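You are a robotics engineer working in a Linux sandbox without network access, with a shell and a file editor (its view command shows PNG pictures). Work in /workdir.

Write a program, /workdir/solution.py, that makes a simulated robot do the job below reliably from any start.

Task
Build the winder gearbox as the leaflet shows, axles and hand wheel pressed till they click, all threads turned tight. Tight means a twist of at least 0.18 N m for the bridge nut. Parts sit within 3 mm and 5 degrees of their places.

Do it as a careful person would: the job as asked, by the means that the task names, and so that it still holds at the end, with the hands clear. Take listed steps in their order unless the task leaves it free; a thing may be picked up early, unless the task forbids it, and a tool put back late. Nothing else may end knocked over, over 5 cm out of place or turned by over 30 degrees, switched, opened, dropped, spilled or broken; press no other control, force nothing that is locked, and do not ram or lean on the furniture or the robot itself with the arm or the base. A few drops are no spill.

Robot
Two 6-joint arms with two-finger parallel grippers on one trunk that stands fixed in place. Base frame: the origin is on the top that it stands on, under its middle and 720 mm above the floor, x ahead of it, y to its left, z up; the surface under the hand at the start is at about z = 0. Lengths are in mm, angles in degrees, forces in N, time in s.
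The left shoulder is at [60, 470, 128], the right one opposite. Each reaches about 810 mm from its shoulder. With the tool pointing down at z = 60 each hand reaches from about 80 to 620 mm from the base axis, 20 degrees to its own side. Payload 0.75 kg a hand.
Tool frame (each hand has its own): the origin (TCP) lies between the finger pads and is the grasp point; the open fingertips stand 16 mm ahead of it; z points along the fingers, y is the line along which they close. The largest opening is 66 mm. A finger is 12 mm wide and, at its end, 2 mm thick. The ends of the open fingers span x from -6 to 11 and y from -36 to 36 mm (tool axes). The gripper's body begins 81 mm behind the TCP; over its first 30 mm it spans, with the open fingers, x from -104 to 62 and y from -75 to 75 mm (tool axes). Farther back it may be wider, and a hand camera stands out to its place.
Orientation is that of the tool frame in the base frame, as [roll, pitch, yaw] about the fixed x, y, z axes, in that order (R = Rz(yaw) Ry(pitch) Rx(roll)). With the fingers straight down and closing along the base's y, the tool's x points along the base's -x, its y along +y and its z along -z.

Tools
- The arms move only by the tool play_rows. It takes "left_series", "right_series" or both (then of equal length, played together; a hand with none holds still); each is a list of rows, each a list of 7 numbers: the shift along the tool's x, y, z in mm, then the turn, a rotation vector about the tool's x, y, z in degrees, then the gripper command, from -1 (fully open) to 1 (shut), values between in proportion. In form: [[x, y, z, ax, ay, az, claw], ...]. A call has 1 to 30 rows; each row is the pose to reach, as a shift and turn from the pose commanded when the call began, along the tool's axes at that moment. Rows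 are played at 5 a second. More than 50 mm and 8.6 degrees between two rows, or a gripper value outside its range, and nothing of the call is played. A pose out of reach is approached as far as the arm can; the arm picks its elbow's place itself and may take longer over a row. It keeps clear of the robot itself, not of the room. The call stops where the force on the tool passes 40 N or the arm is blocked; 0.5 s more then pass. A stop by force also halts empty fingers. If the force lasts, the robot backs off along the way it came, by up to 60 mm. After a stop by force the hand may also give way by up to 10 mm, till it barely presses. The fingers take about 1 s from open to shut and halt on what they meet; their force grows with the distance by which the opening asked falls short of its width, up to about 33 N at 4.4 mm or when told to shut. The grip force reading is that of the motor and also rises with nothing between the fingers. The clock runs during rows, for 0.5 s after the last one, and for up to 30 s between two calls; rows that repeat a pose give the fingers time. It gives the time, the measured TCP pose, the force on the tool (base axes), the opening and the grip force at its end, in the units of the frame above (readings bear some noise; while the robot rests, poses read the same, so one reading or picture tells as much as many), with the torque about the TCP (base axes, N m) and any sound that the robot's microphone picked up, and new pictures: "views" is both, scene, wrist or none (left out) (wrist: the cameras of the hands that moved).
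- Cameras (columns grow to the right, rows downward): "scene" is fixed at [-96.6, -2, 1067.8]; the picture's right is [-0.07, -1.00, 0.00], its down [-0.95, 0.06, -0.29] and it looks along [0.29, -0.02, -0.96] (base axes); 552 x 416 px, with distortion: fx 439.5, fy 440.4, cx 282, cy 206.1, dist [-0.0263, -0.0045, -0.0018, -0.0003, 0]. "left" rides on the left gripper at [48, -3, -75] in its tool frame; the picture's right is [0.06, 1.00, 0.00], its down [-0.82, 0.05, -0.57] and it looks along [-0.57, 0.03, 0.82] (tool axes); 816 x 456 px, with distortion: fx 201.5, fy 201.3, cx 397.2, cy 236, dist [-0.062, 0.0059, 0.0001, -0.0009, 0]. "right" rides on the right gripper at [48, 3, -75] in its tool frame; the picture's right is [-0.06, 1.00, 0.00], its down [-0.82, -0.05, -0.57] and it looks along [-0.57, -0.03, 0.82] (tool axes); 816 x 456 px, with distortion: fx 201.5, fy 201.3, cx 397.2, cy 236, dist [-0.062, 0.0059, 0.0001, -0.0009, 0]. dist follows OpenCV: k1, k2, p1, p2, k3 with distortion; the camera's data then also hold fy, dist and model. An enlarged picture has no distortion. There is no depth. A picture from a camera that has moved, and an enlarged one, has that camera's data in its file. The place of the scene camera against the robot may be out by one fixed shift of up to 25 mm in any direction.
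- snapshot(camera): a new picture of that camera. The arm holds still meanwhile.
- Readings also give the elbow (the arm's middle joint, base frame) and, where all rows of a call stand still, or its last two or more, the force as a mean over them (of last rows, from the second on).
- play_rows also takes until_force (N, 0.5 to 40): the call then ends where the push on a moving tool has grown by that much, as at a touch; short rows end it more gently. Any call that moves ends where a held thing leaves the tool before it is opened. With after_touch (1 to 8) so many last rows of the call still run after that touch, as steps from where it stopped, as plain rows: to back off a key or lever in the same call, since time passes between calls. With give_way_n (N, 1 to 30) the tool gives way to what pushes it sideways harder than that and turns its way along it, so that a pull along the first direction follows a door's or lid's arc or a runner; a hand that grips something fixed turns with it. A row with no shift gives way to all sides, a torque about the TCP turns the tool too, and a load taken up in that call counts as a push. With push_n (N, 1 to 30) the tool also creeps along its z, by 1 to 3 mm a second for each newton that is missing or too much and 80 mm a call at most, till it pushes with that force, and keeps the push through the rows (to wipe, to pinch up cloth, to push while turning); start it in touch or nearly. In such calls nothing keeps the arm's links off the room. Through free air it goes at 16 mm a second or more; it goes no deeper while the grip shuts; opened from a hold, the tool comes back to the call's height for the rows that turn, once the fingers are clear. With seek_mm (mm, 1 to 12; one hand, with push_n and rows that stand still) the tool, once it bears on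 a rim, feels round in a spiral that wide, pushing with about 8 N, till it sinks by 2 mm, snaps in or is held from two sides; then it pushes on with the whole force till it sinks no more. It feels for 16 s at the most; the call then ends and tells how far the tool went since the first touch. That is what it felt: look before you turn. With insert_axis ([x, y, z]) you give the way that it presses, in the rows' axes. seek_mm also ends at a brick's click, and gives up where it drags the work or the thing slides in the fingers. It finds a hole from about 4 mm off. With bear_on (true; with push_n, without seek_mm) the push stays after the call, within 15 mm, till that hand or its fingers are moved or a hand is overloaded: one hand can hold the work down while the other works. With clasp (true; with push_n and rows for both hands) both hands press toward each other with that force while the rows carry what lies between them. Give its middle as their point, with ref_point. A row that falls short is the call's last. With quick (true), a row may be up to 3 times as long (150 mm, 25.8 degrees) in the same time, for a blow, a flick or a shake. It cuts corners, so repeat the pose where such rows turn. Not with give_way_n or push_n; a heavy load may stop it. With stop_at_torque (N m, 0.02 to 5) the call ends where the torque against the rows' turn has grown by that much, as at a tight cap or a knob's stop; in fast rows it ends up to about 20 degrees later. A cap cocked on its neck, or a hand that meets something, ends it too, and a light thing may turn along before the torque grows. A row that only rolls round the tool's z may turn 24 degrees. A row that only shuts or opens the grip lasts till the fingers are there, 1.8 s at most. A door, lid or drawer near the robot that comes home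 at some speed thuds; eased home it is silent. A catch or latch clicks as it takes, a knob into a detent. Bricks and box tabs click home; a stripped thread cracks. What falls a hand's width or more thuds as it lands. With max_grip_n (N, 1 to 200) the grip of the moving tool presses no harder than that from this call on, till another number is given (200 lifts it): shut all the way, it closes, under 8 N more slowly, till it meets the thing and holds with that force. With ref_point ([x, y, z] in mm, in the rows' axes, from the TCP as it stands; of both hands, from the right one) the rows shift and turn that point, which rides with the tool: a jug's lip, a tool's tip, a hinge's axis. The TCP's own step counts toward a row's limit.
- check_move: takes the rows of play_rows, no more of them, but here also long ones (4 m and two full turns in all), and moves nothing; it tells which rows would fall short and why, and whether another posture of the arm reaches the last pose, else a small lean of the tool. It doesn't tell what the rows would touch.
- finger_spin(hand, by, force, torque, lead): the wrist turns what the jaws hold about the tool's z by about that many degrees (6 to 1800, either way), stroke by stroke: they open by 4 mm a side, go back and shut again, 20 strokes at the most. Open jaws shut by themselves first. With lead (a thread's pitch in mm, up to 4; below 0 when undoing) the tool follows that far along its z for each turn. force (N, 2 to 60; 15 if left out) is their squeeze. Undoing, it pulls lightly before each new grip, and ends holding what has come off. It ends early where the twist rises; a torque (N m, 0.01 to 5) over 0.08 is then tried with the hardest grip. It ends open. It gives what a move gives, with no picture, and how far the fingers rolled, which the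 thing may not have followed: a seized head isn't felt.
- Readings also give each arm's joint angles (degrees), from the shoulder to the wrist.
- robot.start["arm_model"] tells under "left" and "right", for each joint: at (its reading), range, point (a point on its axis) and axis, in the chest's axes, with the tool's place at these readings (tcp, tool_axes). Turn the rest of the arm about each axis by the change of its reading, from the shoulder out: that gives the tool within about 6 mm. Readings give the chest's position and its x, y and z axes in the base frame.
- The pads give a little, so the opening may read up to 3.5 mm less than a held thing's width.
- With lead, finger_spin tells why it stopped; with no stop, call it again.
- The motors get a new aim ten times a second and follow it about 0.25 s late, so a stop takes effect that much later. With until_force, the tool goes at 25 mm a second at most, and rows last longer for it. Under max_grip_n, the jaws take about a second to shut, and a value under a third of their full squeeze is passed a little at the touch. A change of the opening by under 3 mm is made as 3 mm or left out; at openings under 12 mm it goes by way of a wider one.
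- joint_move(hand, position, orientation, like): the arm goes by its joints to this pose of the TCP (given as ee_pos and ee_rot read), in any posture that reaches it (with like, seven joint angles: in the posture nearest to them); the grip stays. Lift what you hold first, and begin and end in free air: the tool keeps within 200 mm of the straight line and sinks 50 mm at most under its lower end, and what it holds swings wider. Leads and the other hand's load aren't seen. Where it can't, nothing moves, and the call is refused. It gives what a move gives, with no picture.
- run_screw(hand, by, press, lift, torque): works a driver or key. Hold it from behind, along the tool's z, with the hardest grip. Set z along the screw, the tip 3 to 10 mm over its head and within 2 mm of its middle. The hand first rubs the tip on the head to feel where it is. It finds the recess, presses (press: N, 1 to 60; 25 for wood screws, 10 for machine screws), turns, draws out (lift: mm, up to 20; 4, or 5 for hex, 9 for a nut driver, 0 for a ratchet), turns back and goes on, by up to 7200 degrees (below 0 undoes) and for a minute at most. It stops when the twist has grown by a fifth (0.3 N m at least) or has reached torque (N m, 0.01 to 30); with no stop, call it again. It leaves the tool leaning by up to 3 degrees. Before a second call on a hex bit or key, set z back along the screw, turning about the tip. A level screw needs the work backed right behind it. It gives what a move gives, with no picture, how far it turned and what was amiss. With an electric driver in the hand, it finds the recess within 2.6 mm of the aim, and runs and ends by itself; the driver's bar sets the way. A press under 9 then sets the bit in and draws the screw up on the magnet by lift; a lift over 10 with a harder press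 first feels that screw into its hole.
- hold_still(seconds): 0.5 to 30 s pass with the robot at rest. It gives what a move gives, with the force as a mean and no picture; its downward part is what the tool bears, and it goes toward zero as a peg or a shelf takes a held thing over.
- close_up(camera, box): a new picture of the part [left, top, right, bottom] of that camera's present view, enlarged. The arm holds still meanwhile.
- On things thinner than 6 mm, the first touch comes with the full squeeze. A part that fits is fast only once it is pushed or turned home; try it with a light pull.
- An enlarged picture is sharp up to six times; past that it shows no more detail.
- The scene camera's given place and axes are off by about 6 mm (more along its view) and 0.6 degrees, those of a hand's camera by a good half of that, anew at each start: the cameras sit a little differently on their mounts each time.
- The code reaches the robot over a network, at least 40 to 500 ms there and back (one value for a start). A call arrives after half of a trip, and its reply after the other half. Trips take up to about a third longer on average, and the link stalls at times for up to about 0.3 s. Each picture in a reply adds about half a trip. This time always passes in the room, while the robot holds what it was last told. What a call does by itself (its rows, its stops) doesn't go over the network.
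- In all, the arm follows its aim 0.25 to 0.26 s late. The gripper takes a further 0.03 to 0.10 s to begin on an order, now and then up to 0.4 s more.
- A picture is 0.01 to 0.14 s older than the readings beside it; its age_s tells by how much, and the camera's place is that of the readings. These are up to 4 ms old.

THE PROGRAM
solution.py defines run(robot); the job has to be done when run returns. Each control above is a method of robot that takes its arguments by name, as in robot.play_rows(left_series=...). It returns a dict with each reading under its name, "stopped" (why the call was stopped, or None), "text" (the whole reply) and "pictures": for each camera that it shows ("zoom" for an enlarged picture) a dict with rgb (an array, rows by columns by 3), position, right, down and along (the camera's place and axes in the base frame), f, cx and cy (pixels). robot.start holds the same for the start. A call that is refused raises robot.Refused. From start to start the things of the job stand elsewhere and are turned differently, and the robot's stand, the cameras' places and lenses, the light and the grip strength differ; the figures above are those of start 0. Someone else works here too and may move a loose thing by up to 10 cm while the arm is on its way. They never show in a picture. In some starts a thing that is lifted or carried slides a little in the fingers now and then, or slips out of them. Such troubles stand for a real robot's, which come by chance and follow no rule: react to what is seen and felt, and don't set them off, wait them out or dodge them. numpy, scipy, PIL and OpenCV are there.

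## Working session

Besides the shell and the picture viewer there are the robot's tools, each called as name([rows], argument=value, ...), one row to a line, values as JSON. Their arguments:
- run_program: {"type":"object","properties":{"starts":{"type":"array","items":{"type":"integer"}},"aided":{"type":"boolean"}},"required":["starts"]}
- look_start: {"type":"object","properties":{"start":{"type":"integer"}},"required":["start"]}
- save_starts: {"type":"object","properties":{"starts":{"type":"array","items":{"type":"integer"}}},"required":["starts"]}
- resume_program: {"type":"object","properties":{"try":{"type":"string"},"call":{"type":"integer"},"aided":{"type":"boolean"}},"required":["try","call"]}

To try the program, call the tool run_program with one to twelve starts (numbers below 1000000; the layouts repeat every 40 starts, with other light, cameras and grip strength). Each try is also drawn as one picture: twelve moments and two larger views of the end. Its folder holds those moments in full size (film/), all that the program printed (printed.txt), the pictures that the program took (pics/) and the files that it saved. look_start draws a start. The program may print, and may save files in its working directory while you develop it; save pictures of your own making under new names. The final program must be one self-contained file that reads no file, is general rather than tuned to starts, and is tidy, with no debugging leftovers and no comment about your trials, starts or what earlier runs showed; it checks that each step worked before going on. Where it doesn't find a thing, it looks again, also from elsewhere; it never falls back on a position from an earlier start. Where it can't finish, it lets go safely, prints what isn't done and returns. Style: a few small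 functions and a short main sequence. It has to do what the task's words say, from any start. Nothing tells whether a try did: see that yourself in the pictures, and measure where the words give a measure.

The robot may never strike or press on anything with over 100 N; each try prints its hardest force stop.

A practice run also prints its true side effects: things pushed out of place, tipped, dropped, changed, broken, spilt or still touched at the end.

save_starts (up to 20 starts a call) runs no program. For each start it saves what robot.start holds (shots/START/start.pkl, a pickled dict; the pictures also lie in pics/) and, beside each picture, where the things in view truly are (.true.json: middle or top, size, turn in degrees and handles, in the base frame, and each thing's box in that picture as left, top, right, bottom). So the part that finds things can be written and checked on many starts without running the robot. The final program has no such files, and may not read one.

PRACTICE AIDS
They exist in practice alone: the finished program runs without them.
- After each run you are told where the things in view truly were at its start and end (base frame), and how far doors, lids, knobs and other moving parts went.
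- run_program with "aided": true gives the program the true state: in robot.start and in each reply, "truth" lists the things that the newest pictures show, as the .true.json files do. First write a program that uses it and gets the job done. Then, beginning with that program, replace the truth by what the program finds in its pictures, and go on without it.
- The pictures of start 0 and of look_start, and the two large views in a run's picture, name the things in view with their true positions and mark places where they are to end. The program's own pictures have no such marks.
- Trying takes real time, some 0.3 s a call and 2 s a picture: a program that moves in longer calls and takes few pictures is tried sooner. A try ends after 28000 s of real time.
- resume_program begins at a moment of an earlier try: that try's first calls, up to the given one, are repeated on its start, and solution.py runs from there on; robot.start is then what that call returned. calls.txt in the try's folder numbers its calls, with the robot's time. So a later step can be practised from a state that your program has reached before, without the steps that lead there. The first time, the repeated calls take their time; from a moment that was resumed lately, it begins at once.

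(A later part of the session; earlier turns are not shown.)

```bash
cd /workdir && cat /tmp/bash_jobs.1000/84a1d543e2fb/stdout | tail -80; echo; tail -50 /tmp/o1; tail -60 /tmp/o2
```

```text
086_start18 57 | rack 0.39 err 9 (4) | bridge 0.69 err [ 2.44 -3.5 ] yaw -0.4 18s
086_start18 650 | rack 0.71 err 8 (4) 6s
086_start18 758 | rack 0.64 err 8 (4) 6s
086_start21 74 | rack 0.55 err 6 (4) | bridge 0.67 err [4.46 2.35] yaw 1.0 17s
086_start21 390 | rack 0.65 err 6 (4) | bridge 0.62 err [3.98 3.32] yaw 0.3 12s
086_start21 480 | rack 0.65 err 5 (4) | bridge 0.61 err [4.52 1.76] yaw 1.0 12s
086_start22 58 | rack 0.50 err 10 (5) | bridge 0.57 err [-7.86  4.47] yaw -0.7 18s
086_start22 422 | rack 0.72 err 10 (5) | bridge 0.38 err [-7.96  5.11] yaw -0.7 13s
086_start23 61 | rack 0.41 err 6 (4) | bridge 0.53 err [ 2.63 -5.78] yaw -1.3 17s
086_start24 72 | rack 0.56 err 2 (4) | bridge 0.67 err [ 4.01 -0.35] yaw 0.1 18s
086_start24 661 | rack 0.52 err 3 (4) | bridge 0.58 err [4.28 0.34] yaw 0.0 12s
086_start24 1110 | rack 0.65 err 3 (4) 6s
086_start25 57 | rack 0.51 err 2 (4) | bridge 0.61 err [1.28 0.22] yaw 0.3 19s
086_start26 57 | rack 0.53 err 4 (4) | bridge 0.59 err [-1.7  -1.98] yaw 0.0 18s
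086_start26 455 | rack 0.68 err 3 (4) | bridge 0.32 err [-1.5  -2.78] yaw 0.0 14s
086_start26 570 | rack 0.51 err 3 (4) | bridge 0.47 err [-1.9  -3.39] yaw 0.0 14s
086_start26 648 | rack 0.72 err 3 (4) | bridge 0.61 err [-1.   -1.22] yaw -0.7 14s
086_start29 57 | rack 0.54 err 7 (4) | bridge 0.70 err [ 3.34 -0.95] yaw -0.6 17s
086_start29 252 | rack 0.59 err 7 (4) | bridge 0.54 err [ 2.97 -2.53] yaw -0.6 11s
086_start29 501 | rack 0.49 err 7 (4) | bridge 0.47 err [ 3.01 -1.6 ] yaw -0.7 14s
083_start12 59 | rack 0.52 err 4 (4) | bridge 0.45 err [-3.42 -0.7 ] yaw -0.7 19s
083_start12 524 | rack 0.67 err 4 (4) | bridge 0.53 err [-3.64  1.09] yaw -0.7 14s
083_start12 557 | rack 0.71 err 5 (4) | bridge 0.37 err [-3.11  1.39] yaw -0.7 14s
083_start12 590 | rack 0.70 err 4 (4) | bridge 0.45 err [-2.6   0.01] yaw -0.7 15s
083_start13 61 | rack 0.47 err 4 (4) | bridge 0.35 err [-2.52  1.95] yaw 0.6 19s
083_start14 57 | rack 0.60 err 4 (4) | bridge 0.71 err [3.66 0.12] yaw -0.3 19s
083_start14 666 | rack 0.64 err 5 (4) 6s
083_start16 57 | rack 0.46 err 6 (4) | bridge 0.67 err [6.61 5.09] yaw 1.0 18s
083_start16 497 | rack 0.66 err 8 (4) | bridge 0.66 err [6.5  5.48] yaw 1.0 14s
083_start17 57 | rack 0.52 err 5 (4) | bridge 0.71 err [4.04 4.23] yaw 0.3 18s
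083_start17 628 | rack 0.66 err 6 (4) 6s
083_start18 57 | rack 0.41 err 9 (4) | bridge 0.69 err [ 3.47 -3.73] yaw -0.4 19s
083_start19 58 | rack 0.51 err 9 (4) | bridge 0.58 err [5.87 4.09] yaw 1.7 18s
083_start19 607 | rack 0.65 err 9 (4) 6s
083_start20 71 | rack 0.57 err 10 (4) | bridge 0.66 err [-8.34  4.36] yaw 0.0 17s
052_start1 66 | rack 0.59 err 18 (4) <<<< | bridge 0.72 err [  6.39 -11.46] yaw -1.7 <<<< 18s
052_start10 57 | rack 0.41 err 3 (4) | bridge 0.72 err [1.43 0.85] yaw -0.3 17s
052_start10 678 | rack 0.65 err 2 (4) 6s
052_start11 54 | rack 0.52 err 9 (4) | bridge 0.64 err [ 5.75 -4.43] yaw 0.0 16s
052_start11 406 | rack 0.69 err 14 (4) <<<< | bridge 0.31 err [ 6.26 -4.65] yaw -0.7 13s
052_start3 68 | rack 0.54 err 8 (4) | bridge 0.60 err [ 1.41 -2.49] yaw 0.0 17s
052_start3 777 | rack 0.47 err 8 (4) 6s
052_start4 54 | rack 0.48 err 7 (4) | bridge 0.51 err [3.81 5.6 ] yaw 1.0 17s
052_start4 281 | rack 0.49 err 9 (4) | bridge 0.29 err [3.46 5.18] yaw 1.0 11s
052_start4 639 | rack 0.53 err 8 (4) | bridge 0.40 err [3.99 4.24] yaw 1.1 14s
052_start4 663 | rack 0.68 err 9 (4) | bridge 0.56 err [3.12 4.95] yaw 1.3 14s
052_start5 54 | rack 0.51 err 7 (4) | bridge 0.71 err [-4.39 -5.67] yaw -1.0 18s
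052_start5 766 | rack 0.71 err 5 (4) | bridge 0.48 err [-4.08 -6.7 ] yaw -1.0 15s
052_start5 790 | rack 0.65 err 7 (4) | bridge 0.60 err [-4.35 -5.23] yaw -1.0 14s
052_start5 817 | rack 0.71 err 7 (4) | bridge 0.70 err [-4.92 -5.48] yaw -1.0 14s
052_start7 66 | rack 0.54 err 5 (4) | bridge 0.71 err [-0.54  6.03] yaw 0.4 17s
052_start7 615 | rack 0.65 err 7 (4) | bridge 0.60 err [-0.18  6.04] yaw -0.1 14s
052_start7 646 | rack 0.70 err 7 (4) | bridge 0.60 err [1.39 5.15] yaw 0.4 14s
052_start7 673 | rack 0.76 err 6 (4) | bridge 0.71 err [0.53 6.93] yaw -0.1 14s
052_start9 55 | rack 0.52 err 3 (4) | bridge 0.53 err [-3.38 -1.07] yaw 0.3 17s
052_start9 454 | rack 0.63 err 4 (4) | bridge 0.31 err [-4.03 -1.57] yaw 0.3 13s
052_start9 524 | rack 0.58 err 5 (4) | bridge 0.44 err [-3.04 -1.57] yaw 0.1 12s
052_start9 553 | rack 0.69 err 4 (4) | bridge 0.52 err [-3.45 -1.37] yaw 0.3 13s

086_start18 57 | rack 0.39 err 9 (4) | bridge 0.69 err [ 2.44 -3.5 ] yaw -0.4 18s
086_start18 650 | rack 0.71 err 8 (4) 6s
086_start18 758 | rack 0.64 err 8 (4) 6s
086_start21 74 | rack 0.55 err 6 (4) | bridge 0.67 err [4.46 2.35] yaw 1.0 17s
086_start21 390 | rack 0.65 err 6 (4) | bridge 0.62 err [3.98 3.32] yaw 0.3 12s
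086_start21 480 | rack 0.65 err 5 (4) | bridge 0.61 err [4.52 1.76] yaw 1.0 12s
086_start22 58 | rack 0.50 err 10 (5) | bridge 0.57 err [-7.86  4.47] yaw -0.7 18s
086_start22 422 | rack 0.72 err 10 (5) | bridge 0.38 err [-7.96  5.11] yaw -0.7 13s
086_start23 61 | rack 0.41 err 6 (4) | bridge 0.53 err [ 2.63 -5.78] yaw -1.3 17s
086_start24 72 | rack 0.56 err 2 (4) | bridge 0.67 err [ 4.01 -0.35] yaw 0.1 18s
086_start24 661 | rack 0.52 err 3 (4) | bridge 0.58 err [4.28 0.34] yaw 0.0 12s
086_start24 1110 | rack 0.65 err 3 (4) 6s
086_start25 57 | rack 0.51 err 2 (4) | bridge 0.61 err [1.28 0.22] yaw 0.3 19s
086_start26 57 | rack 0.53 err 4 (4) | bridge 0.59 err [-1.7  -1.98] yaw 0.0 18s
086_start26 455 | rack 0.68 err 3 (4) | bridge 0.32 err [-1.5  -2.78] yaw 0.0 14s
086_start26 570 | rack 0.51 err 3 (4) | bridge 0.47 err [-1.9  -3.39] yaw 0.0 14s
086_start26 648 | rack 0.72 err 3 (4) | bridge 0.61 err [-1.   -1.22] yaw -0.7 14s
086_start29 57 | rack 0.54 err 7 (4) | bridge 0.70 err [ 3.34 -0.95] yaw -0.6 17s
086_start29 252 | rack 0.59 err 7 (4) | bridge 0.54 err [ 2.97 -2.53] yaw -0.6 11s
086_start29 501 | rack 0.49 err 7 (4) | bridge 0.47 err [ 3.01 -1.6 ] yaw -0.7 14s
083_start12 59 | rack 0.52 err 4 (4) | bridge 0.45 err [-3.42 -0.7 ] yaw -0.7 19s
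083_start12 524 | rack 0.67 err 4 (4) | bridge 0.53 err [-3.64  1.09] yaw -0.7 14s
083_start12 557 | rack 0.71 err 5 (4) | bridge 0.37 err [-3.11  1.39] yaw -0.7 14s
083_start12 590 | rack 0.70 err 4 (4) | bridge 0.45 err [-2.6   0.01] yaw -0.7 15s
083_start13 61 | rack 0.47 err 4 (4) | bridge 0.35 err [-2.52  1.95] yaw 0.6 19s
083_start14 57 | rack 0.60 err 4 (4) | bridge 0.71 err [3.66 0.12] yaw -0.3 19s
083_start14 666 | rack 0.64 err 5 (4) 6s
083_start16 57 | rack 0.46 err 6 (4) | bridge 0.67 err [6.61 5.09] yaw 1.0 18s
083_start16 497 | rack 0.66 err 8 (4) | bridge 0.66 err [6.5  5.48] yaw 1.0 14s
083_start17 57 | rack 0.52 err 5 (4) | bridge 0.71 err [4.04 4.23] yaw 0.3 18s
083_start17 628 | rack 0.66 err 6 (4) 6s
083_start18 57 | rack 0.41 err 9 (4) | bridge 0.69 err [ 3.47 -3.73] yaw -0.4 19s
083_start19 58 | rack 0.51 err 9 (4) | bridge 0.58 err [5.87 4.09] yaw 1.7 18s
083_start19 607 | rack 0.65 err 9 (4) 6s
083_start20 71 | rack 0.57 err 10 (4) | bridge 0.66 err [-8.34  4.36] yaw 0.0 17s
052_start1 66 | rack 0.59 err 18 (4) <<<< | bridge 0.72 err [  6.39 -11.46] yaw -1.7 <<<< 18s
052_start10 57 | rack 0.41 err 3 (4) | bridge 0.72 err [1.43 0.85] yaw -0.3 17s
052_start10 678 | rack 0.65 err 2 (4) 6s
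052_start11 54 | rack 0.52 err 9 (4) | bridge 0.64 err [ 5.75 -4.43] yaw 0.0 16s
052_start11 406 | rack 0.69 err 14 (4) <<<< | bridge 0.31 err [ 6.26 -4.65] yaw -0.7 13s
052_start3 68 | rack 0.54 err 8 (4) | bridge 0.60 err [ 1.41 -2.49] yaw 0.0 17s
052_start3 777 | rack 0.47 err 8 (4) 6s
052_start4 54 | rack 0.48 err 7 (4) | bridge 0.51 err [3.81 5.6 ] yaw 1.0 17s
052_start4 281 | rack 0.49 err 9 (4) | bridge 0.29 err [3.46 5.18] yaw 1.0 11s
052_start4 639 | rack 0.53 err 8 (4) | bridge 0.40 err [3.99 4.24] yaw 1.1 14s
052_start4 663 | rack 0.68 err 9 (4) | bridge 0.56 err [3.12 4.95] yaw 1.3 14s
052_start5 54 | rack 0.51 err 7 (4) | bridge 0.71 err [-4.39 -5.67] yaw -1.0 18s
052_start5 766 | rack 0.71 err 5 (4) | bridge 0.48 err [-4.08 -6.7 ] yaw -1.0 15s
052_start5 790 | rack 0.65 err 7 (4) | bridge 0.60 err [-4.35 -5.23] yaw -1.0 14s
052_start5 817 | rack 0.71 err 7 (4) | bridge 0.70 err [-4.92 -5.48] yaw -1.0 14s
052_start7 66 | rack 0.54 err 5 (4) | bridge 0.71 err [-0.54  6.03] yaw 0.4 17s
052_start7 615 | rack 0.65 err 7 (4) | bridge 0.60 err [-0.18  6.04] yaw -0.1 14s
052_start7 646 | rack 0.70 err 7 (4) | bridge 0.60 err [1.39 5.15] yaw 0.4 14s
052_start7 673 | rack 0.76 err 6 (4) | bridge 0.71 err [0.53 6.93] yaw -0.1 14s
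052_start9 55 | rack 0.52 err 3 (4) | bridge 0.53 err [-3.38 -1.07] yaw 0.3 17s
052_start9 454 | rack 0.63 err 4 (4) | bridge 0.31 err [-4.03 -1.57] yaw 0.3 13s
052_start9 524 | rack 0.58 err 5 (4) | bridge 0.44 err [-3.04 -1.57] yaw 0.1 12s
052_start9 553 | rack 0.69 err 4 (4) | bridge 0.52 err [-3.45 -1.37] yaw 0.3 13s
```

```bash
cd /workdir && wc -l src/*.py && cat src/h_job.py
```

```text
  121 src/a_math.py
  169 src/b_shapes.py
  156 src/c_vision.py
  229 src/d_arm.py
   82 src/dev.py
   86 src/e_cal.py
  149 src/f_plan.py
  242 src/g_find.py
  603 src/h_job.py
    6 src/x_exp.py
 1843 total


# ---------------------------------------------------------------- the bench

Step = namedtuple("Step", "name x z entry")  # a seat on the bed, and the height at which the part meets its pin
LEAFLET = [*(Step("axle", i * PITCH, AXLE_FOOT, BED_TOP) for i in range(-2, 3)),
           Step("short spacer", 0, 16, 70), Step("medium spacer", PITCH, 16, 70), Step("long spacer", 2 * PITCH, 16, 70),
           Step("input gear", -2 * PITCH, 16, 70), Step("double gear", -PITCH, 16, 70), Step("double gear", 0, 25, 70),
           Step("double gear", PITCH, 34, 70), Step("output gear", 2 * PITCH, 43, 70),
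           Step("pillar", -STUD_X, 16, 78), Step("pillar", STUD_X, 16, 78), Step("bridge", 0, 64, 78),
           Step("nut", -STUD_X, 70, 78), Step("nut", STUD_X, 70, 78), Step("hand wheel", -2 * PITCH, 75, 83)]


class Bench:
    """The two arms and all that is known to stand on the table."""

    def __init__(self, robot):
        readings = dict(robot.start)
        self.arms = [Arm(robot, side, readings) for side in (1, -1)]
        self.bed, self.rack = Thing("bed", NOWHERE), Thing("rack", NOWHERE)
        self.backdrop, self.rests, self.tours, self.calibrated = 340, [], 0, False
        self.last, self.loose, self.meshed = LEAFLET[0], 0, True
        self.things = [self.bed, self.rack, *(Thing("stud", shift(x, 0, BED_TOP), self.bed) for x in (-STUD_X, STUD_X)),
                       *(Thing("axle", shift(38 * i, 0, AXLE_FOOT), self.rack) for i in range(-2, 3)),
                       *(Thing(step.name, NOWHERE) for step in LEAFLET if step.name != "axle")]

    def others(self, part):
        return [thing for thing in self.things if thing is not part]

    def family(self, part):
        """The part and what rides on it, but for what may turn its teeth any way."""
        return [part] + [thing for thing in self.things if thing.base is part and not thing.shape.toothed]

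    def is_free(self, place):
        return all(thing.gap(place + UP) > 5 for thing in self.things)

    def held(self, arm):
        return next((thing for thing in self.things if thing.base is arm), None)

    def open_steps(self):
        """What is left to do, in order; the farthest axle hole comes first, so that the nearer ones can pass axles on."""
        steps = [step for step in LEAFLET if all(thing.step != step for thing in self.things)]
        axles = sorted((step for step in steps if step.name == "axle"),
                       key=lambda step: -norm(carry(self.bed.T, (step.x, 0, 0)) - SHOULDER))
        return axles + steps[len(axles):]

    @property
    def pops(self):
        return sum(arm.pops for arm in self.arms)

    def unclicked(self):
        fits = [thing for thing in self.things if thing.step and thing.name in ("axle", "hand wheel")]
        return fits if sum(arm.clicks for arm in self.arms) + self.loose < len(fits) else []

    def slack_nuts(self):
        return [thing for thing in self.things if thing.step and thing.name == "nut" and not thing.tight]

    def make_way(self, arm):
        """Parks the other arm; a stop of either arm shifts the commands of both, so both are sent afresh."""
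        for other in self.arms:
            parking = downward((250, 470 * other.side, 230), 180)
            if other is not arm and norm((other.T - parking)[:3, 3]) > 40:
                other.travel(parking, rest=0)
                for each in self.arms:
                    each.astray = True

    def tour(self):
        """Pictures of the whole table top, taken from other places each time."""
        aside = (0, 0, 30, -25)[self.tours % 4]
        self.tours += 1
        for arm in [arm for arm in self.arms if not self.held(arm)]:
            self.make_way(arm)
            arm.opening = 66
            for x, y in ((320, 120), (125, 100), (135, 260), (320, 300), (300, 500)):
                arm.travel(downward((x, (y + aside) * arm.side, 270), 180 + aside), rest=4)
                yield arm.look()


# ---------------------------------------------------------------- handling


def holds(arm, part):
    return abs(arm.width + 1.5 - GRIPS[part.name].width) < 2.7


def approach(move, part, height):
    """The hand's pose with the fingertips so high above the part's foot."""
    yaw = move.pick_yaw
    if part.name == "bridge":
        yaw += wrap(2 * (heading(part.T[:3, 0]) - yaw)) / 2
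    return hand_at(part.place + UP * height, yaw, move.lean) @ shift(TIP[0] * (part.name == "nut"), 0, 0)


def hover(bench, move, part):
    bench.make_way(move.arm)
    move.arm.opening = GRIPS[part.name].width + 12
    move.arm.travel(approach(move, part, CLEAR + 5 - part.place[2]), rest=4)


def unhindered(move, part):
    """The move, with the hand turned a little if the arm's own foot would be in its way down."""
    inward = unit((SHOULDER * [1, move.arm.side, 0] - part.place) * [1, 1, 0])
    heights = np.linspace(CLEAR, GRIPS[part.name].height, 8)
    for margin, turn in product((6, 3, 0), (0, -15, 15, -30, 30)):
        turned = move._replace(pick_yaw=move.pick_yaw + turn)
        if move.arm.reaches(pose(margin * inward) @ approach(turned, part, height) for height in heights):
            P('unhindered', margin, turn)
            return turned
    return move


def grasp(bench, move, part):
    hover(bench, move, part)
    arm, grip, move = move.arm, GRIPS[part.name], unhindered(move, part)
    for reach, height, step in ((12, part.shape.height + 8, 20), (3, grip.height, 8)):
        if not locate(bench, arm, part, reach):
            raise Trouble(f"the {part.name} is not where it was")
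        arm.lower(approach(move, part, height), step, rest=4 if reach > 3 else 2)
    arm.grip(0)
    held = inv(arm.T) @ part.T
    P('gripped', arm.width, carry(inv(held), TIP))
    if not holds(arm, part):
        raise Trouble(f"the fingers missed the {part.name}")
    held[1, 3] -= carry(held, UP * grip.height)[1]
    part.origin, part.stance, part.base, part.at = part.T, (move.place_yaw, move.lean), arm, held


def pick(bench, move, part):
    grasp(bench, move, part)
    part.step = None
    move.arm.glide(pose(UP * 20) @ move.arm.T, rest=0)
    move.arm.glide(pose(UP * max(0, CLEAR - part.place[2])) @ move.arm.T, step=30, rest=0)


def let_go(arm, part, base, T):
    arm.glide(arm.T, rest=0)
    arm.grip(arm.width + 12, max_grip_n=200)
    part.base = base
    part.T = T
    arm.rise(CLEAR + 15, rest=3)


def clear_hands(bench):
    """Lifts both hands out of the work and notes what they have lost."""
    for arm in bench.arms:
        part = bench.held(arm)
        if part and not holds(arm, part):
            part.lose()
        if not bench.held(arm):
            arm.grip(min(66, arm.width + 12), max_grip_n=200)
        if carry(arm.T, TIP)[2] < CLEAR + 60:
            arm.rise(CLEAR + 60)


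def turned_to_place(part, place):
    """The pose that the held part gets at this place when the hand turns as planned."""
    return pose(place, (0, 0, heading((downward(place, *part.stance) @ part.at)[:3, 0])))


def set_down(bench, part, T):
    """Stands the held part on the table."""
    arm = part.base
    arm.travel(pose(UP * CLEAR) @ T @ inv(part.at), rest=0)
    arm.glide(pose(UP * 18) @ T @ inv(part.at), step=25, rest=4)
    see_held(arm.look(part.cage(8)), part)
    arm.lower(pose(UP * 5) @ T @ inv(part.at))
    arm.glide(pose(-UP - arm.lag) @ T @ inv(part.at), step=3)
    let_go(arm, part, None, T)


FEELERS = (0.6, 0), (0.6, 0), (1.9, 0), (-0.7, 0), (0.6, 1.3), (0.6, -1.3), (3.1, 0), (-1.9, 0), (4.3, 0), (-3.1, 0)


class Fitting:
    """A held part on its way to its seat on the bed."""

    def __init__(self, bench, part, step):
        self.bench, self.arm, self.part, self.step = bench, part.base, part, step
        self.arm.snapped = False

    @property
    def seat(self):
        """The part's pose on the bed: turned as the hand was planned to stand, and so that its teeth mesh."""
        bed, place = self.bench.bed.T, (self.step.x, 0, self.step.z)
        yaw = heading((inv(bed) @ turned_to_place(self.part, carry(bed, place)))[:3, 0]) * (self.part.name != "bridge")
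        for gear in self.bench.things if "gear" in self.part.name else ():
            if gear.step and gear.shape.toothed and abs(gear.step.x + PITCH - self.step.x) < 1:
                yaw -= wrap(24 * yaw + 12 * heading(gear.at[:3, 0]) + 180) / 24
        return pose(place, (0, 0, yaw))

    @property
    def height(self):
        return carry(inv(self.bench.bed.T), self.part.place)[2]

    @property
    def offset(self):
        return norm(carry(inv(self.bench.bed.T @ self.seat), self.part.place)[:2])

    @property
    def clicked(self):
        return self.part.name == "axle" and self.arm.snapped

    @property
    def entered(self):
        return self.clicked or self.height < self.step.entry - (1.2 if self.part.name == "nut" else 3.5)

    def hand(self, z, nudge=pose()):
        return self.bench.bed.T @ shift(0, 0, z - self.step.z) @ self.seat @ nudge @ inv(self.part.at)

    def come_over(self):
        self.bench.make_way(self.arm)
        self.arm.travel(self.hand(max(CLEAR, self.step.entry + 34)), rest=0)

    def line_up(self, above):
        """Holds the part over its seat and looks at both in one picture."""
        arm, part, bed = self.arm, self.part, self.bench.bed
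        arm.glide(self.hand(self.step.entry + above), step=12, rest=4)
        if part.name == "input gear":
            arm.grip(0, max_grip_n=3)
        if not holds(arm, part):
            raise Trouble(f"the {part.name} has slipped")
        view = arm.look(np.vstack([part.cage(6), carry(bed.T, grid(42, 84) + (self.step.x, 0, BED_TOP))]))
        see_held(view, part)
        see_bed(self.bench, view)

    def touch(self, aside):
        """Lowers the part onto its pin or hole, so far off the middle."""
        point, entry = self.part.at[:3, 3], self.step.entry
        self.arm.lower(self.hand(entry + 5) @ shift(*aside, 0), rest=2)
        self.arm.dip(point, carry(self.hand(entry) @ shift(*aside, 0), point), 7)

    def gauge(self):
        """The part rests at the entry's height, which tells how far off it sits along the camera's line of sight."""
        sight = self.part.place - carry(self.arm.T, self.arm.mount[:3, 3])
        tip('gauge', self)
        self.part.T = pose(sight * (self.step.entry - self.height) / sight[2]) @ self.part.T
        self.arm.glide(self.hand(self.step.entry + 14), rest=0)

    def coax(self):
        """Works a part that has caught on the bevel further in; one that bears beside it would only tip."""
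        arm = self.arm
        for force in (0, 0, 12, 0) if self.part.name != "input gear" else (0,):
            if self.entered or self.offset > (1.8 if self.height > self.step.entry - 1.5 else 3):
                break
            if force:
                arm.glide(arm.T, rest=0)
                arm.push(force, self.part.place)
            else:
                arm.glide(pose(-UP * (3 + max(0, arm.lag[2]))) @ arm.T, step=2)
            tip('coax', self)

    def enter(self):
        """Starts the part on its pin or in its hole, feeling round if it does not go at once."""
        part = self.part
        for i, aside in enumerate(FEELERS):
            self.line_up((30, 21, 38)[i % 3] if part.name == "axle" else 18)
            if part.name == "nut":
                self.touch((0, 4.5))
                self.gauge()
            self.touch(aside)
            tip('enter', self)
            self.coax()
            if part.name == "input gear":
                see_held(self.arm.look(part.cage(12)), part)
            if self.entered:
                return
            if self.height > self.step.entry + 2:
                self.gauge()
        raise Trouble(f"the {part.name} does not go on")

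    def drop(self):
        """Lets the part fall the last bit onto its pin, which a push aside would spring out of the bed."""
        arm, entry = self.arm, self.step.entry
        self.line_up(18)
        self.line_up(7)
        for _ in range(8):
            if not 2 < self.height - entry < 5:
                arm.glide(pose(UP * np.clip(entry + 3.5 - self.height, -2, 2)) @ arm.T, step=1)
            point = self.part.at[:3, 3]
            arm.centre(point, carry(self.hand(self.height), point), 0.35)
            tip('drop', self)
            if self.height - entry < 6 and self.offset < 0.4:
                break
        arm.grip(arm.width + 5)

    def sink(self):
        """Lowers the part to its seat; one that lands on a neighbour is lifted and turned or shifted a little."""
        turns = [(spin(2, turn), depth) for turn, depth in ((5, 1), (-5, 1), (0, 5), (7.5, 5))]
        shifts = [(shift(x, y, 0), 3) for x, y in ((0, 1.5), (0, -1.5), (1.5, 0), (-1.5, 0))]
        for i, (nudge, depth) in enumerate([(pose(), 1)] + (turns if self.part.shape.toothed else shifts)):
            if i:
                self.arm.glide(self.hand(self.height + 3, nudge), step=2, rest=1)
            self.arm.glide(self.hand(self.step.z - depth, nudge), step=8)
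            tip('down' if not i else 'again', self)
            if self.offset > (3 if self.part.name == "axle" else 5):
                break
            if self.clicked or self.height < self.step.z + (2.5 if self.part.name == "bridge" else 4):
                return
        raise Trouble(f"the {self.part.name} does not go down")

    def click(self):
        """Pushes an axle home, as far as the fingers' hold allows."""
        borne = self.arm.click(self.part.place, 19)
        if not self.clicked and (self.offset > 3 or not borne):
            raise Trouble("the axle is not in its hole")

    def release(self):
        let_go(self.arm, self.part, self.bench.bed, self.bench.bed.T @ self.seat)


THREAD = 2170  # degrees that a nut turns from the top of its stud down to the bridge
TIGHT = 0.27  # N m, with a margin for the reading's noise


def stroke(arm, step, drag):
    """Turns the wrist as far as it goes; returns whether the twist stayed light all the way."""
    while arm.command[5] < 149:
        if not arm.roll(min(150, arm.command[5] + 29.5 * step), step, stop_at_torque=0.15) or arm.torque > drag + 0.15:
            return False
    return True


def wrench(arm, drag):
    """Leans on the turn degree by degree; returns whether the twist outgrew the wrist's own drag by enough."""
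    for _ in range(15):
        if arm.torque > drag + TIGHT:
            return True
        arm.roll(arm.command[5] + 1, 2)
    return False


def run_down(arm, nut):
    """Turns the held nut stroke by stroke, following it down its stud, till it is tight."""
    low = min(0, 5 - carry(inv(nut.T), carry(arm.T, TIP))[2]) - 2
    start, drag = pose(UP * (low + min(nut.turned, THREAD) / 360)) @ arm.T, [0.15]
    for count in range(12):
        if count:
            arm.grip(38)
        arm.play([np.r_[arm.aim(pose(-UP * min(nut.turned, THREAD) / 360) @ start)[:5], arm.command[5]]])
        if count:
            arm.roll(-150, 22)
            arm.grip(0)
        if not holds(arm, nut):
            break
        begun = arm.q[5]
        try:
            light = stroke(arm, 10.1 if nut.turned < THREAD - 320 else 2.5, np.median(drag))
        finally:
            nut.turned += arm.q[5] - begun
        P('turned', nut.turned, carry(inv(start), arm.T[:3, 3]), arm.reading('ft_force'), arm.torque)
        if light:
            drag.append(arm.torque)
        elif nut.turned > THREAD - 600 and wrench(arm, np.median(drag)):
            nut.tight = True
            P('tight', nut.turned, arm.torque, np.array(drag), carry(inv(start), arm.T[:3, 3]))
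            return
    raise Trouble("the nut does not come tight")


def tighten(bench, nut):
    """Screws down a nut that has been started on its stud; if it was let go, it is taken afresh."""
    if nut.base is bench.bed:
        grasp(bench, best_move(bench, nut, nut.T, nut.T, [0]), nut)
    arm = nut.base
    try:
        run_down(arm, nut)
    finally:
        let_go(arm, nut, bench.bed, bench.bed.T @ shift(nut.step.x, 0, nut.step.z + max(0, THREAD - nut.turned) / 360))
        see_seated(bench, arm, nut)


def press(bench, part):
    """Presses on a part's top with the shut fingertips; returns whether it is home and has stayed so.

    The hand wheel is met with one edge, right on its middle, or the gear under it would pry its axle loose."""
    wheel = part.name == "hand wheel"
    lean, point = (3, TIP + (4, 0, 0)) if wheel else (0, TIP)

    def top(above=0):
        return carry(part.T, UP * (part.shape.height + above))

    def hand(above, aside=0):
        return downward(top(above) + aside, yaw, lean) @ pose(-point)

    _, yaw, arm = min(((*stance(bench, arm, top(), Grip(0, 0), lean, ALL_ROUND, part), arm) for arm in bench.arms), key=first)
    P('press', part.name, part.at[0, 3], arm.name, yaw)
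    bench.make_way(arm)
    arm.opening, arm.snapped, pops = 0, False, arm.pops
    arm.travel(hand(35), rest=4)
    view = arm.look(carry(bench.bed.T, grid(42, 84) + (part.at[0, 3], 0, 40)))
    see_bed(bench, view)
    leaning = np.zeros(3) if wheel else see_top(bench, view, part)[1]
    P('leaning', leaning)
    arm.lower(hand(20, leaning))
    arm.lower(hand(5, leaning), rest=2)
    arm.dip(point, top(1.5) + leaning, 0)
    if norm(leaning) > 2 and arm.click(top(), 3) and not arm.snapped:
        arm.centre(point, top(1), 1)
    met = arm.click(top(), 36 if wheel else 26)
    P('pushed', (carry(arm.T, point) - top()) @ arm.T[:3, :3])
    arm.ease(top())
    arm.rise(CLEAR + 15)
    return met and (wheel or arm.pops == pops)


class Pinch:
    """Presses the axle under the input gear home: one hand lifts the gear by its wheel, the other pinches the axle."""

    def __init__(self, bench, axle):
        self.bench, self.axle, self.wheel = bench, axle, next(thing for thing in bench.things if thing.name == "hand wheel")
        _, self.arm, self.yaw, self.lift = team_up(bench, axle, self.wheel)
        self.outward, self.meshed = spin(2, self.yaw)[:3, 0], True

    def go(self, back, above=0, step=4):
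        """Brings the fingertips so far short of the axle; returns how high the gear is."""
        self.arm.glide(pose(UP * above) @ beside(self.axle.place, self.yaw, back), step, rest=3)
        height = see_from_side(self.bench, self.arm)
        if back < STANDBY:
            self.arm.centre(TIP, carry(beside(self.axle.place, self.yaw, back), TIP), 1.2, self.outward)
        return height

    def lift_gear(self):
        """Holds the gear up; one that sat on its neighbour's teeth is also turned a little."""
        arm, wheel, seat, perch = self.lift.arm, self.wheel, self.wheel.at, 0 if self.meshed else 8
        arm.opening, wheel.at = 54, pose(UP * perch) @ seat
        arm.travel(approach(self.lift, wheel, 60), rest=4)
        for reach, height, step in ((8, 23, 10), (3, 6, 5)):
            locate(self.bench, arm, wheel, reach)
            arm.lower(approach(self.lift, wheel, height), step, rest=3)
        arm.grip(0, max_grip_n=3)
        arm.glide(wheel.T @ pose(UP * (GEAR_LIFT - perch), UP * 1.5 * perch) @ inv(wheel.T) @ arm.T, step=3)
        arm.play([arm.repose])
        wheel.at = seat

    def reach_in(self):
        """Pinches the axle under the lifted gear; returns whether it has it."""
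        if not all(self.go(back) > 25 for back in (20, 9, 0)):
            return False
        self.arm.snapped = False
        self.arm.grip(0)
        return holds(self.arm, self.axle)

    def bear_down(self):
        """Feels for the hole, in case the axle came up with the gear, and pushes; returns whether it was borne."""
        arm = self.arm
        base, floor = arm.repose, carry(arm.T, TIP)[2] - 5
        q0, tip0 = arm.q, carry(arm.T, TIP)
        for down, aside in (*product([3], (0, 3, -3, 0)), *product(range(6, 28, 3), [0])):
            if arm.snapped or carry(arm.T, TIP)[2] < floor:
                break
            arm.play([base + arm.leads(carry(arm.T, TIP), aside * self.outward - down * UP)] * 3)
            P('RES', down, aside, (arm.q - q0), (carry(arm.T, TIP) - tip0) @ spin(2, self.yaw)[:3, :3], arm.reading('ft_force'), arm.width)
        arm.play([arm.repose] * 2)
        return carry(arm.T, TIP)[2] > floor

    def let_go(self):
        self.lift.arm.grip(54, max_grip_n=200)
        self.arm.grip(13)
        self.meshed = self.go(STANDBY) < 5

    def run(self):
        bench, home = self.bench, False
        bench.make_way(self.arm)
        self.arm.opening = 13
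        self.arm.travel(pose(UP * 100) @ beside(self.axle.place, self.yaw, STANDBY), rest=0)
        self.go(STANDBY, 40, 15)
        self.meshed = self.go(STANDBY, 5, 10) < 5
        for _ in range(8):
            pops = bench.pops
            try:
                self.lift_gear()
                if not home and self.reach_in():
                    self.lift.arm.grip(54, max_grip_n=200)
                    home = self.bear_down()
            finally:
                self.let_go()
            home = not bench.unclicked() or home and bench.pops == pops
            P('RES round', home, self.meshed)
            if home and self.meshed:
                break
        bench.meshed = self.meshed
        clear_hands(bench)


# ---------------------------------------------------------------- the job


def fetch(bench, step):
    """Takes up a part for this step; what is out of one hand's reach is passed on by way of a stop."""
    for straight in (False, True):
        goal = bench.bed.T @ shift(step.x, 0, step.z)
        parts = [t for t in bench.things if t.name == step.name and not t.step and t.place[2] > NOWHERE[2, 3] / 2]
        if not parts:
            raise Trouble(f"the {step.name} is not to be seen")
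        part = min(parts, key=lambda part: best_move(bench, part, part.T, goal, LEANS).cost)
        move = next_move(bench, part, goal, straight)
        P('move', part.name, part.place, move.cost, move.arm.name, move[2:5], move.goal is goal)
        pick(bench, move, part)
        if move.goal is goal:
            return part
        if part.name == "axle":
            fitting = Fitting(bench, part, LEAFLET[round(carry(inv(bench.bed.T), move.goal[:3, 3])[0] / PITCH) + 2])
            fitting.come_over()
            fitting.enter()
            fitting.release()
            part.step = fitting.step if fitting.clicked else None
        else:
            set_down(bench, part, turned_to_place(part, move.goal[:3, 3]))
    raise Trouble(f"the {step.name} is out of reach")


def install(bench, step):
    part = next(filter(None, map(bench.held, bench.arms)), None) or fetch(bench, step)
    arm, fitting = part.base, Fitting(bench, part, step)
    checkpoint(bench, 'held')
    try:
        fitting.come_over()
        if part.name == "hand wheel":
            fitting.drop()
        else:
            fitting.enter()
        if part.name not in ("input gear", "nut", "hand wheel") and not fitting.clicked:
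            fitting.sink()
        if part.name == "axle":
            fitting.click()
    except Trouble as trouble:
        P('SLIP?', trouble, arm.width)
        fell_on = not holds(arm, part) and norm((part.place - carry(bench.bed.T, (step.x, 0, 0)))[:2]) < 10
        if not (fell_on or fitting.clicked):
            raise
    part.step, bench.last = step, step
    bench.loose *= step != LEAFLET[-1]
    if part.name != "nut":
        fitting.release()
        see_seated(bench, arm, part)


def click_home(bench):
    """Presses what may have come loose, nearest to the last work first, till every fit has clicked and stayed so.

    The axle under the input gear has to wait for the hand wheel, by which that gear can be lifted."""
    covered = LEAFLET[8] not in bench.open_steps()
    for part in sorted(bench.unclicked(), key=lambda part: (abs(part.step.x - bench.last.x), part.name == "axle")):
        if not (covered and part.step == LEAFLET[0]):
            for _ in range(4):
                if not bench.unclicked() or press(bench, part):
                    break
        elif bench.unclicked() and not bench.open_steps():
            Pinch(bench, part).run()
    if bench.unclicked():
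        P('TROUBLE loose')
        bench.loose += 1


def build(bench):
    while bench.slack_nuts() or bench.unclicked() or bench.open_steps():
        checkpoint(bench, 'tighten' if bench.slack_nuts() else 'click' if bench.unclicked() else bench.open_steps()[0])
        if bench.slack_nuts():
            tighten(bench, bench.slack_nuts()[0])
        elif bench.unclicked() and not any(map(bench.held, bench.arms)):
            click_home(bench)
        else:
            install(bench, bench.open_steps()[0])


def work(bench):
    """Builds; after a setback it looks the table over and goes on."""
    for _ in range(LIMIT):
        try:
            if not bench.calibrated:
                calibrate(bench)
            survey(bench)
            build(bench)
            return
        except Trouble as trouble:
            print("Setback:", trouble)
            P('TROUBLE', trouble)
            clear_hands(bench)


def withdraw(bench):
    """Puts back what is still held and parks both hands."""
    clear_hands(bench)
    for part in filter(None, map(bench.held, bench.arms)):
        set_down(bench, part, part.origin)
    bench.make_way(None)


def main(bench):
    for stage in (work, withdraw):
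        try:
            stage(bench)
        except Trouble as trouble:
            print("Stopped:", trouble)
    undone = [f"fitting the {step.name}" for step in bench.open_steps()]
    if bench.loose or bench.unclicked():
        undone.append("clicking every axle and the hand wheel home")
    if not bench.meshed:
        undone.append("meshing the input gear")
    if bench.slack_nuts():
        undone.append("turning both nuts tight")
    print("Not done: " + ", ".join(undone) if undone else "The gearbox is built.")
    P('DONE' if not undone else 'TROUBLE undone %s' % undone[:2])
```

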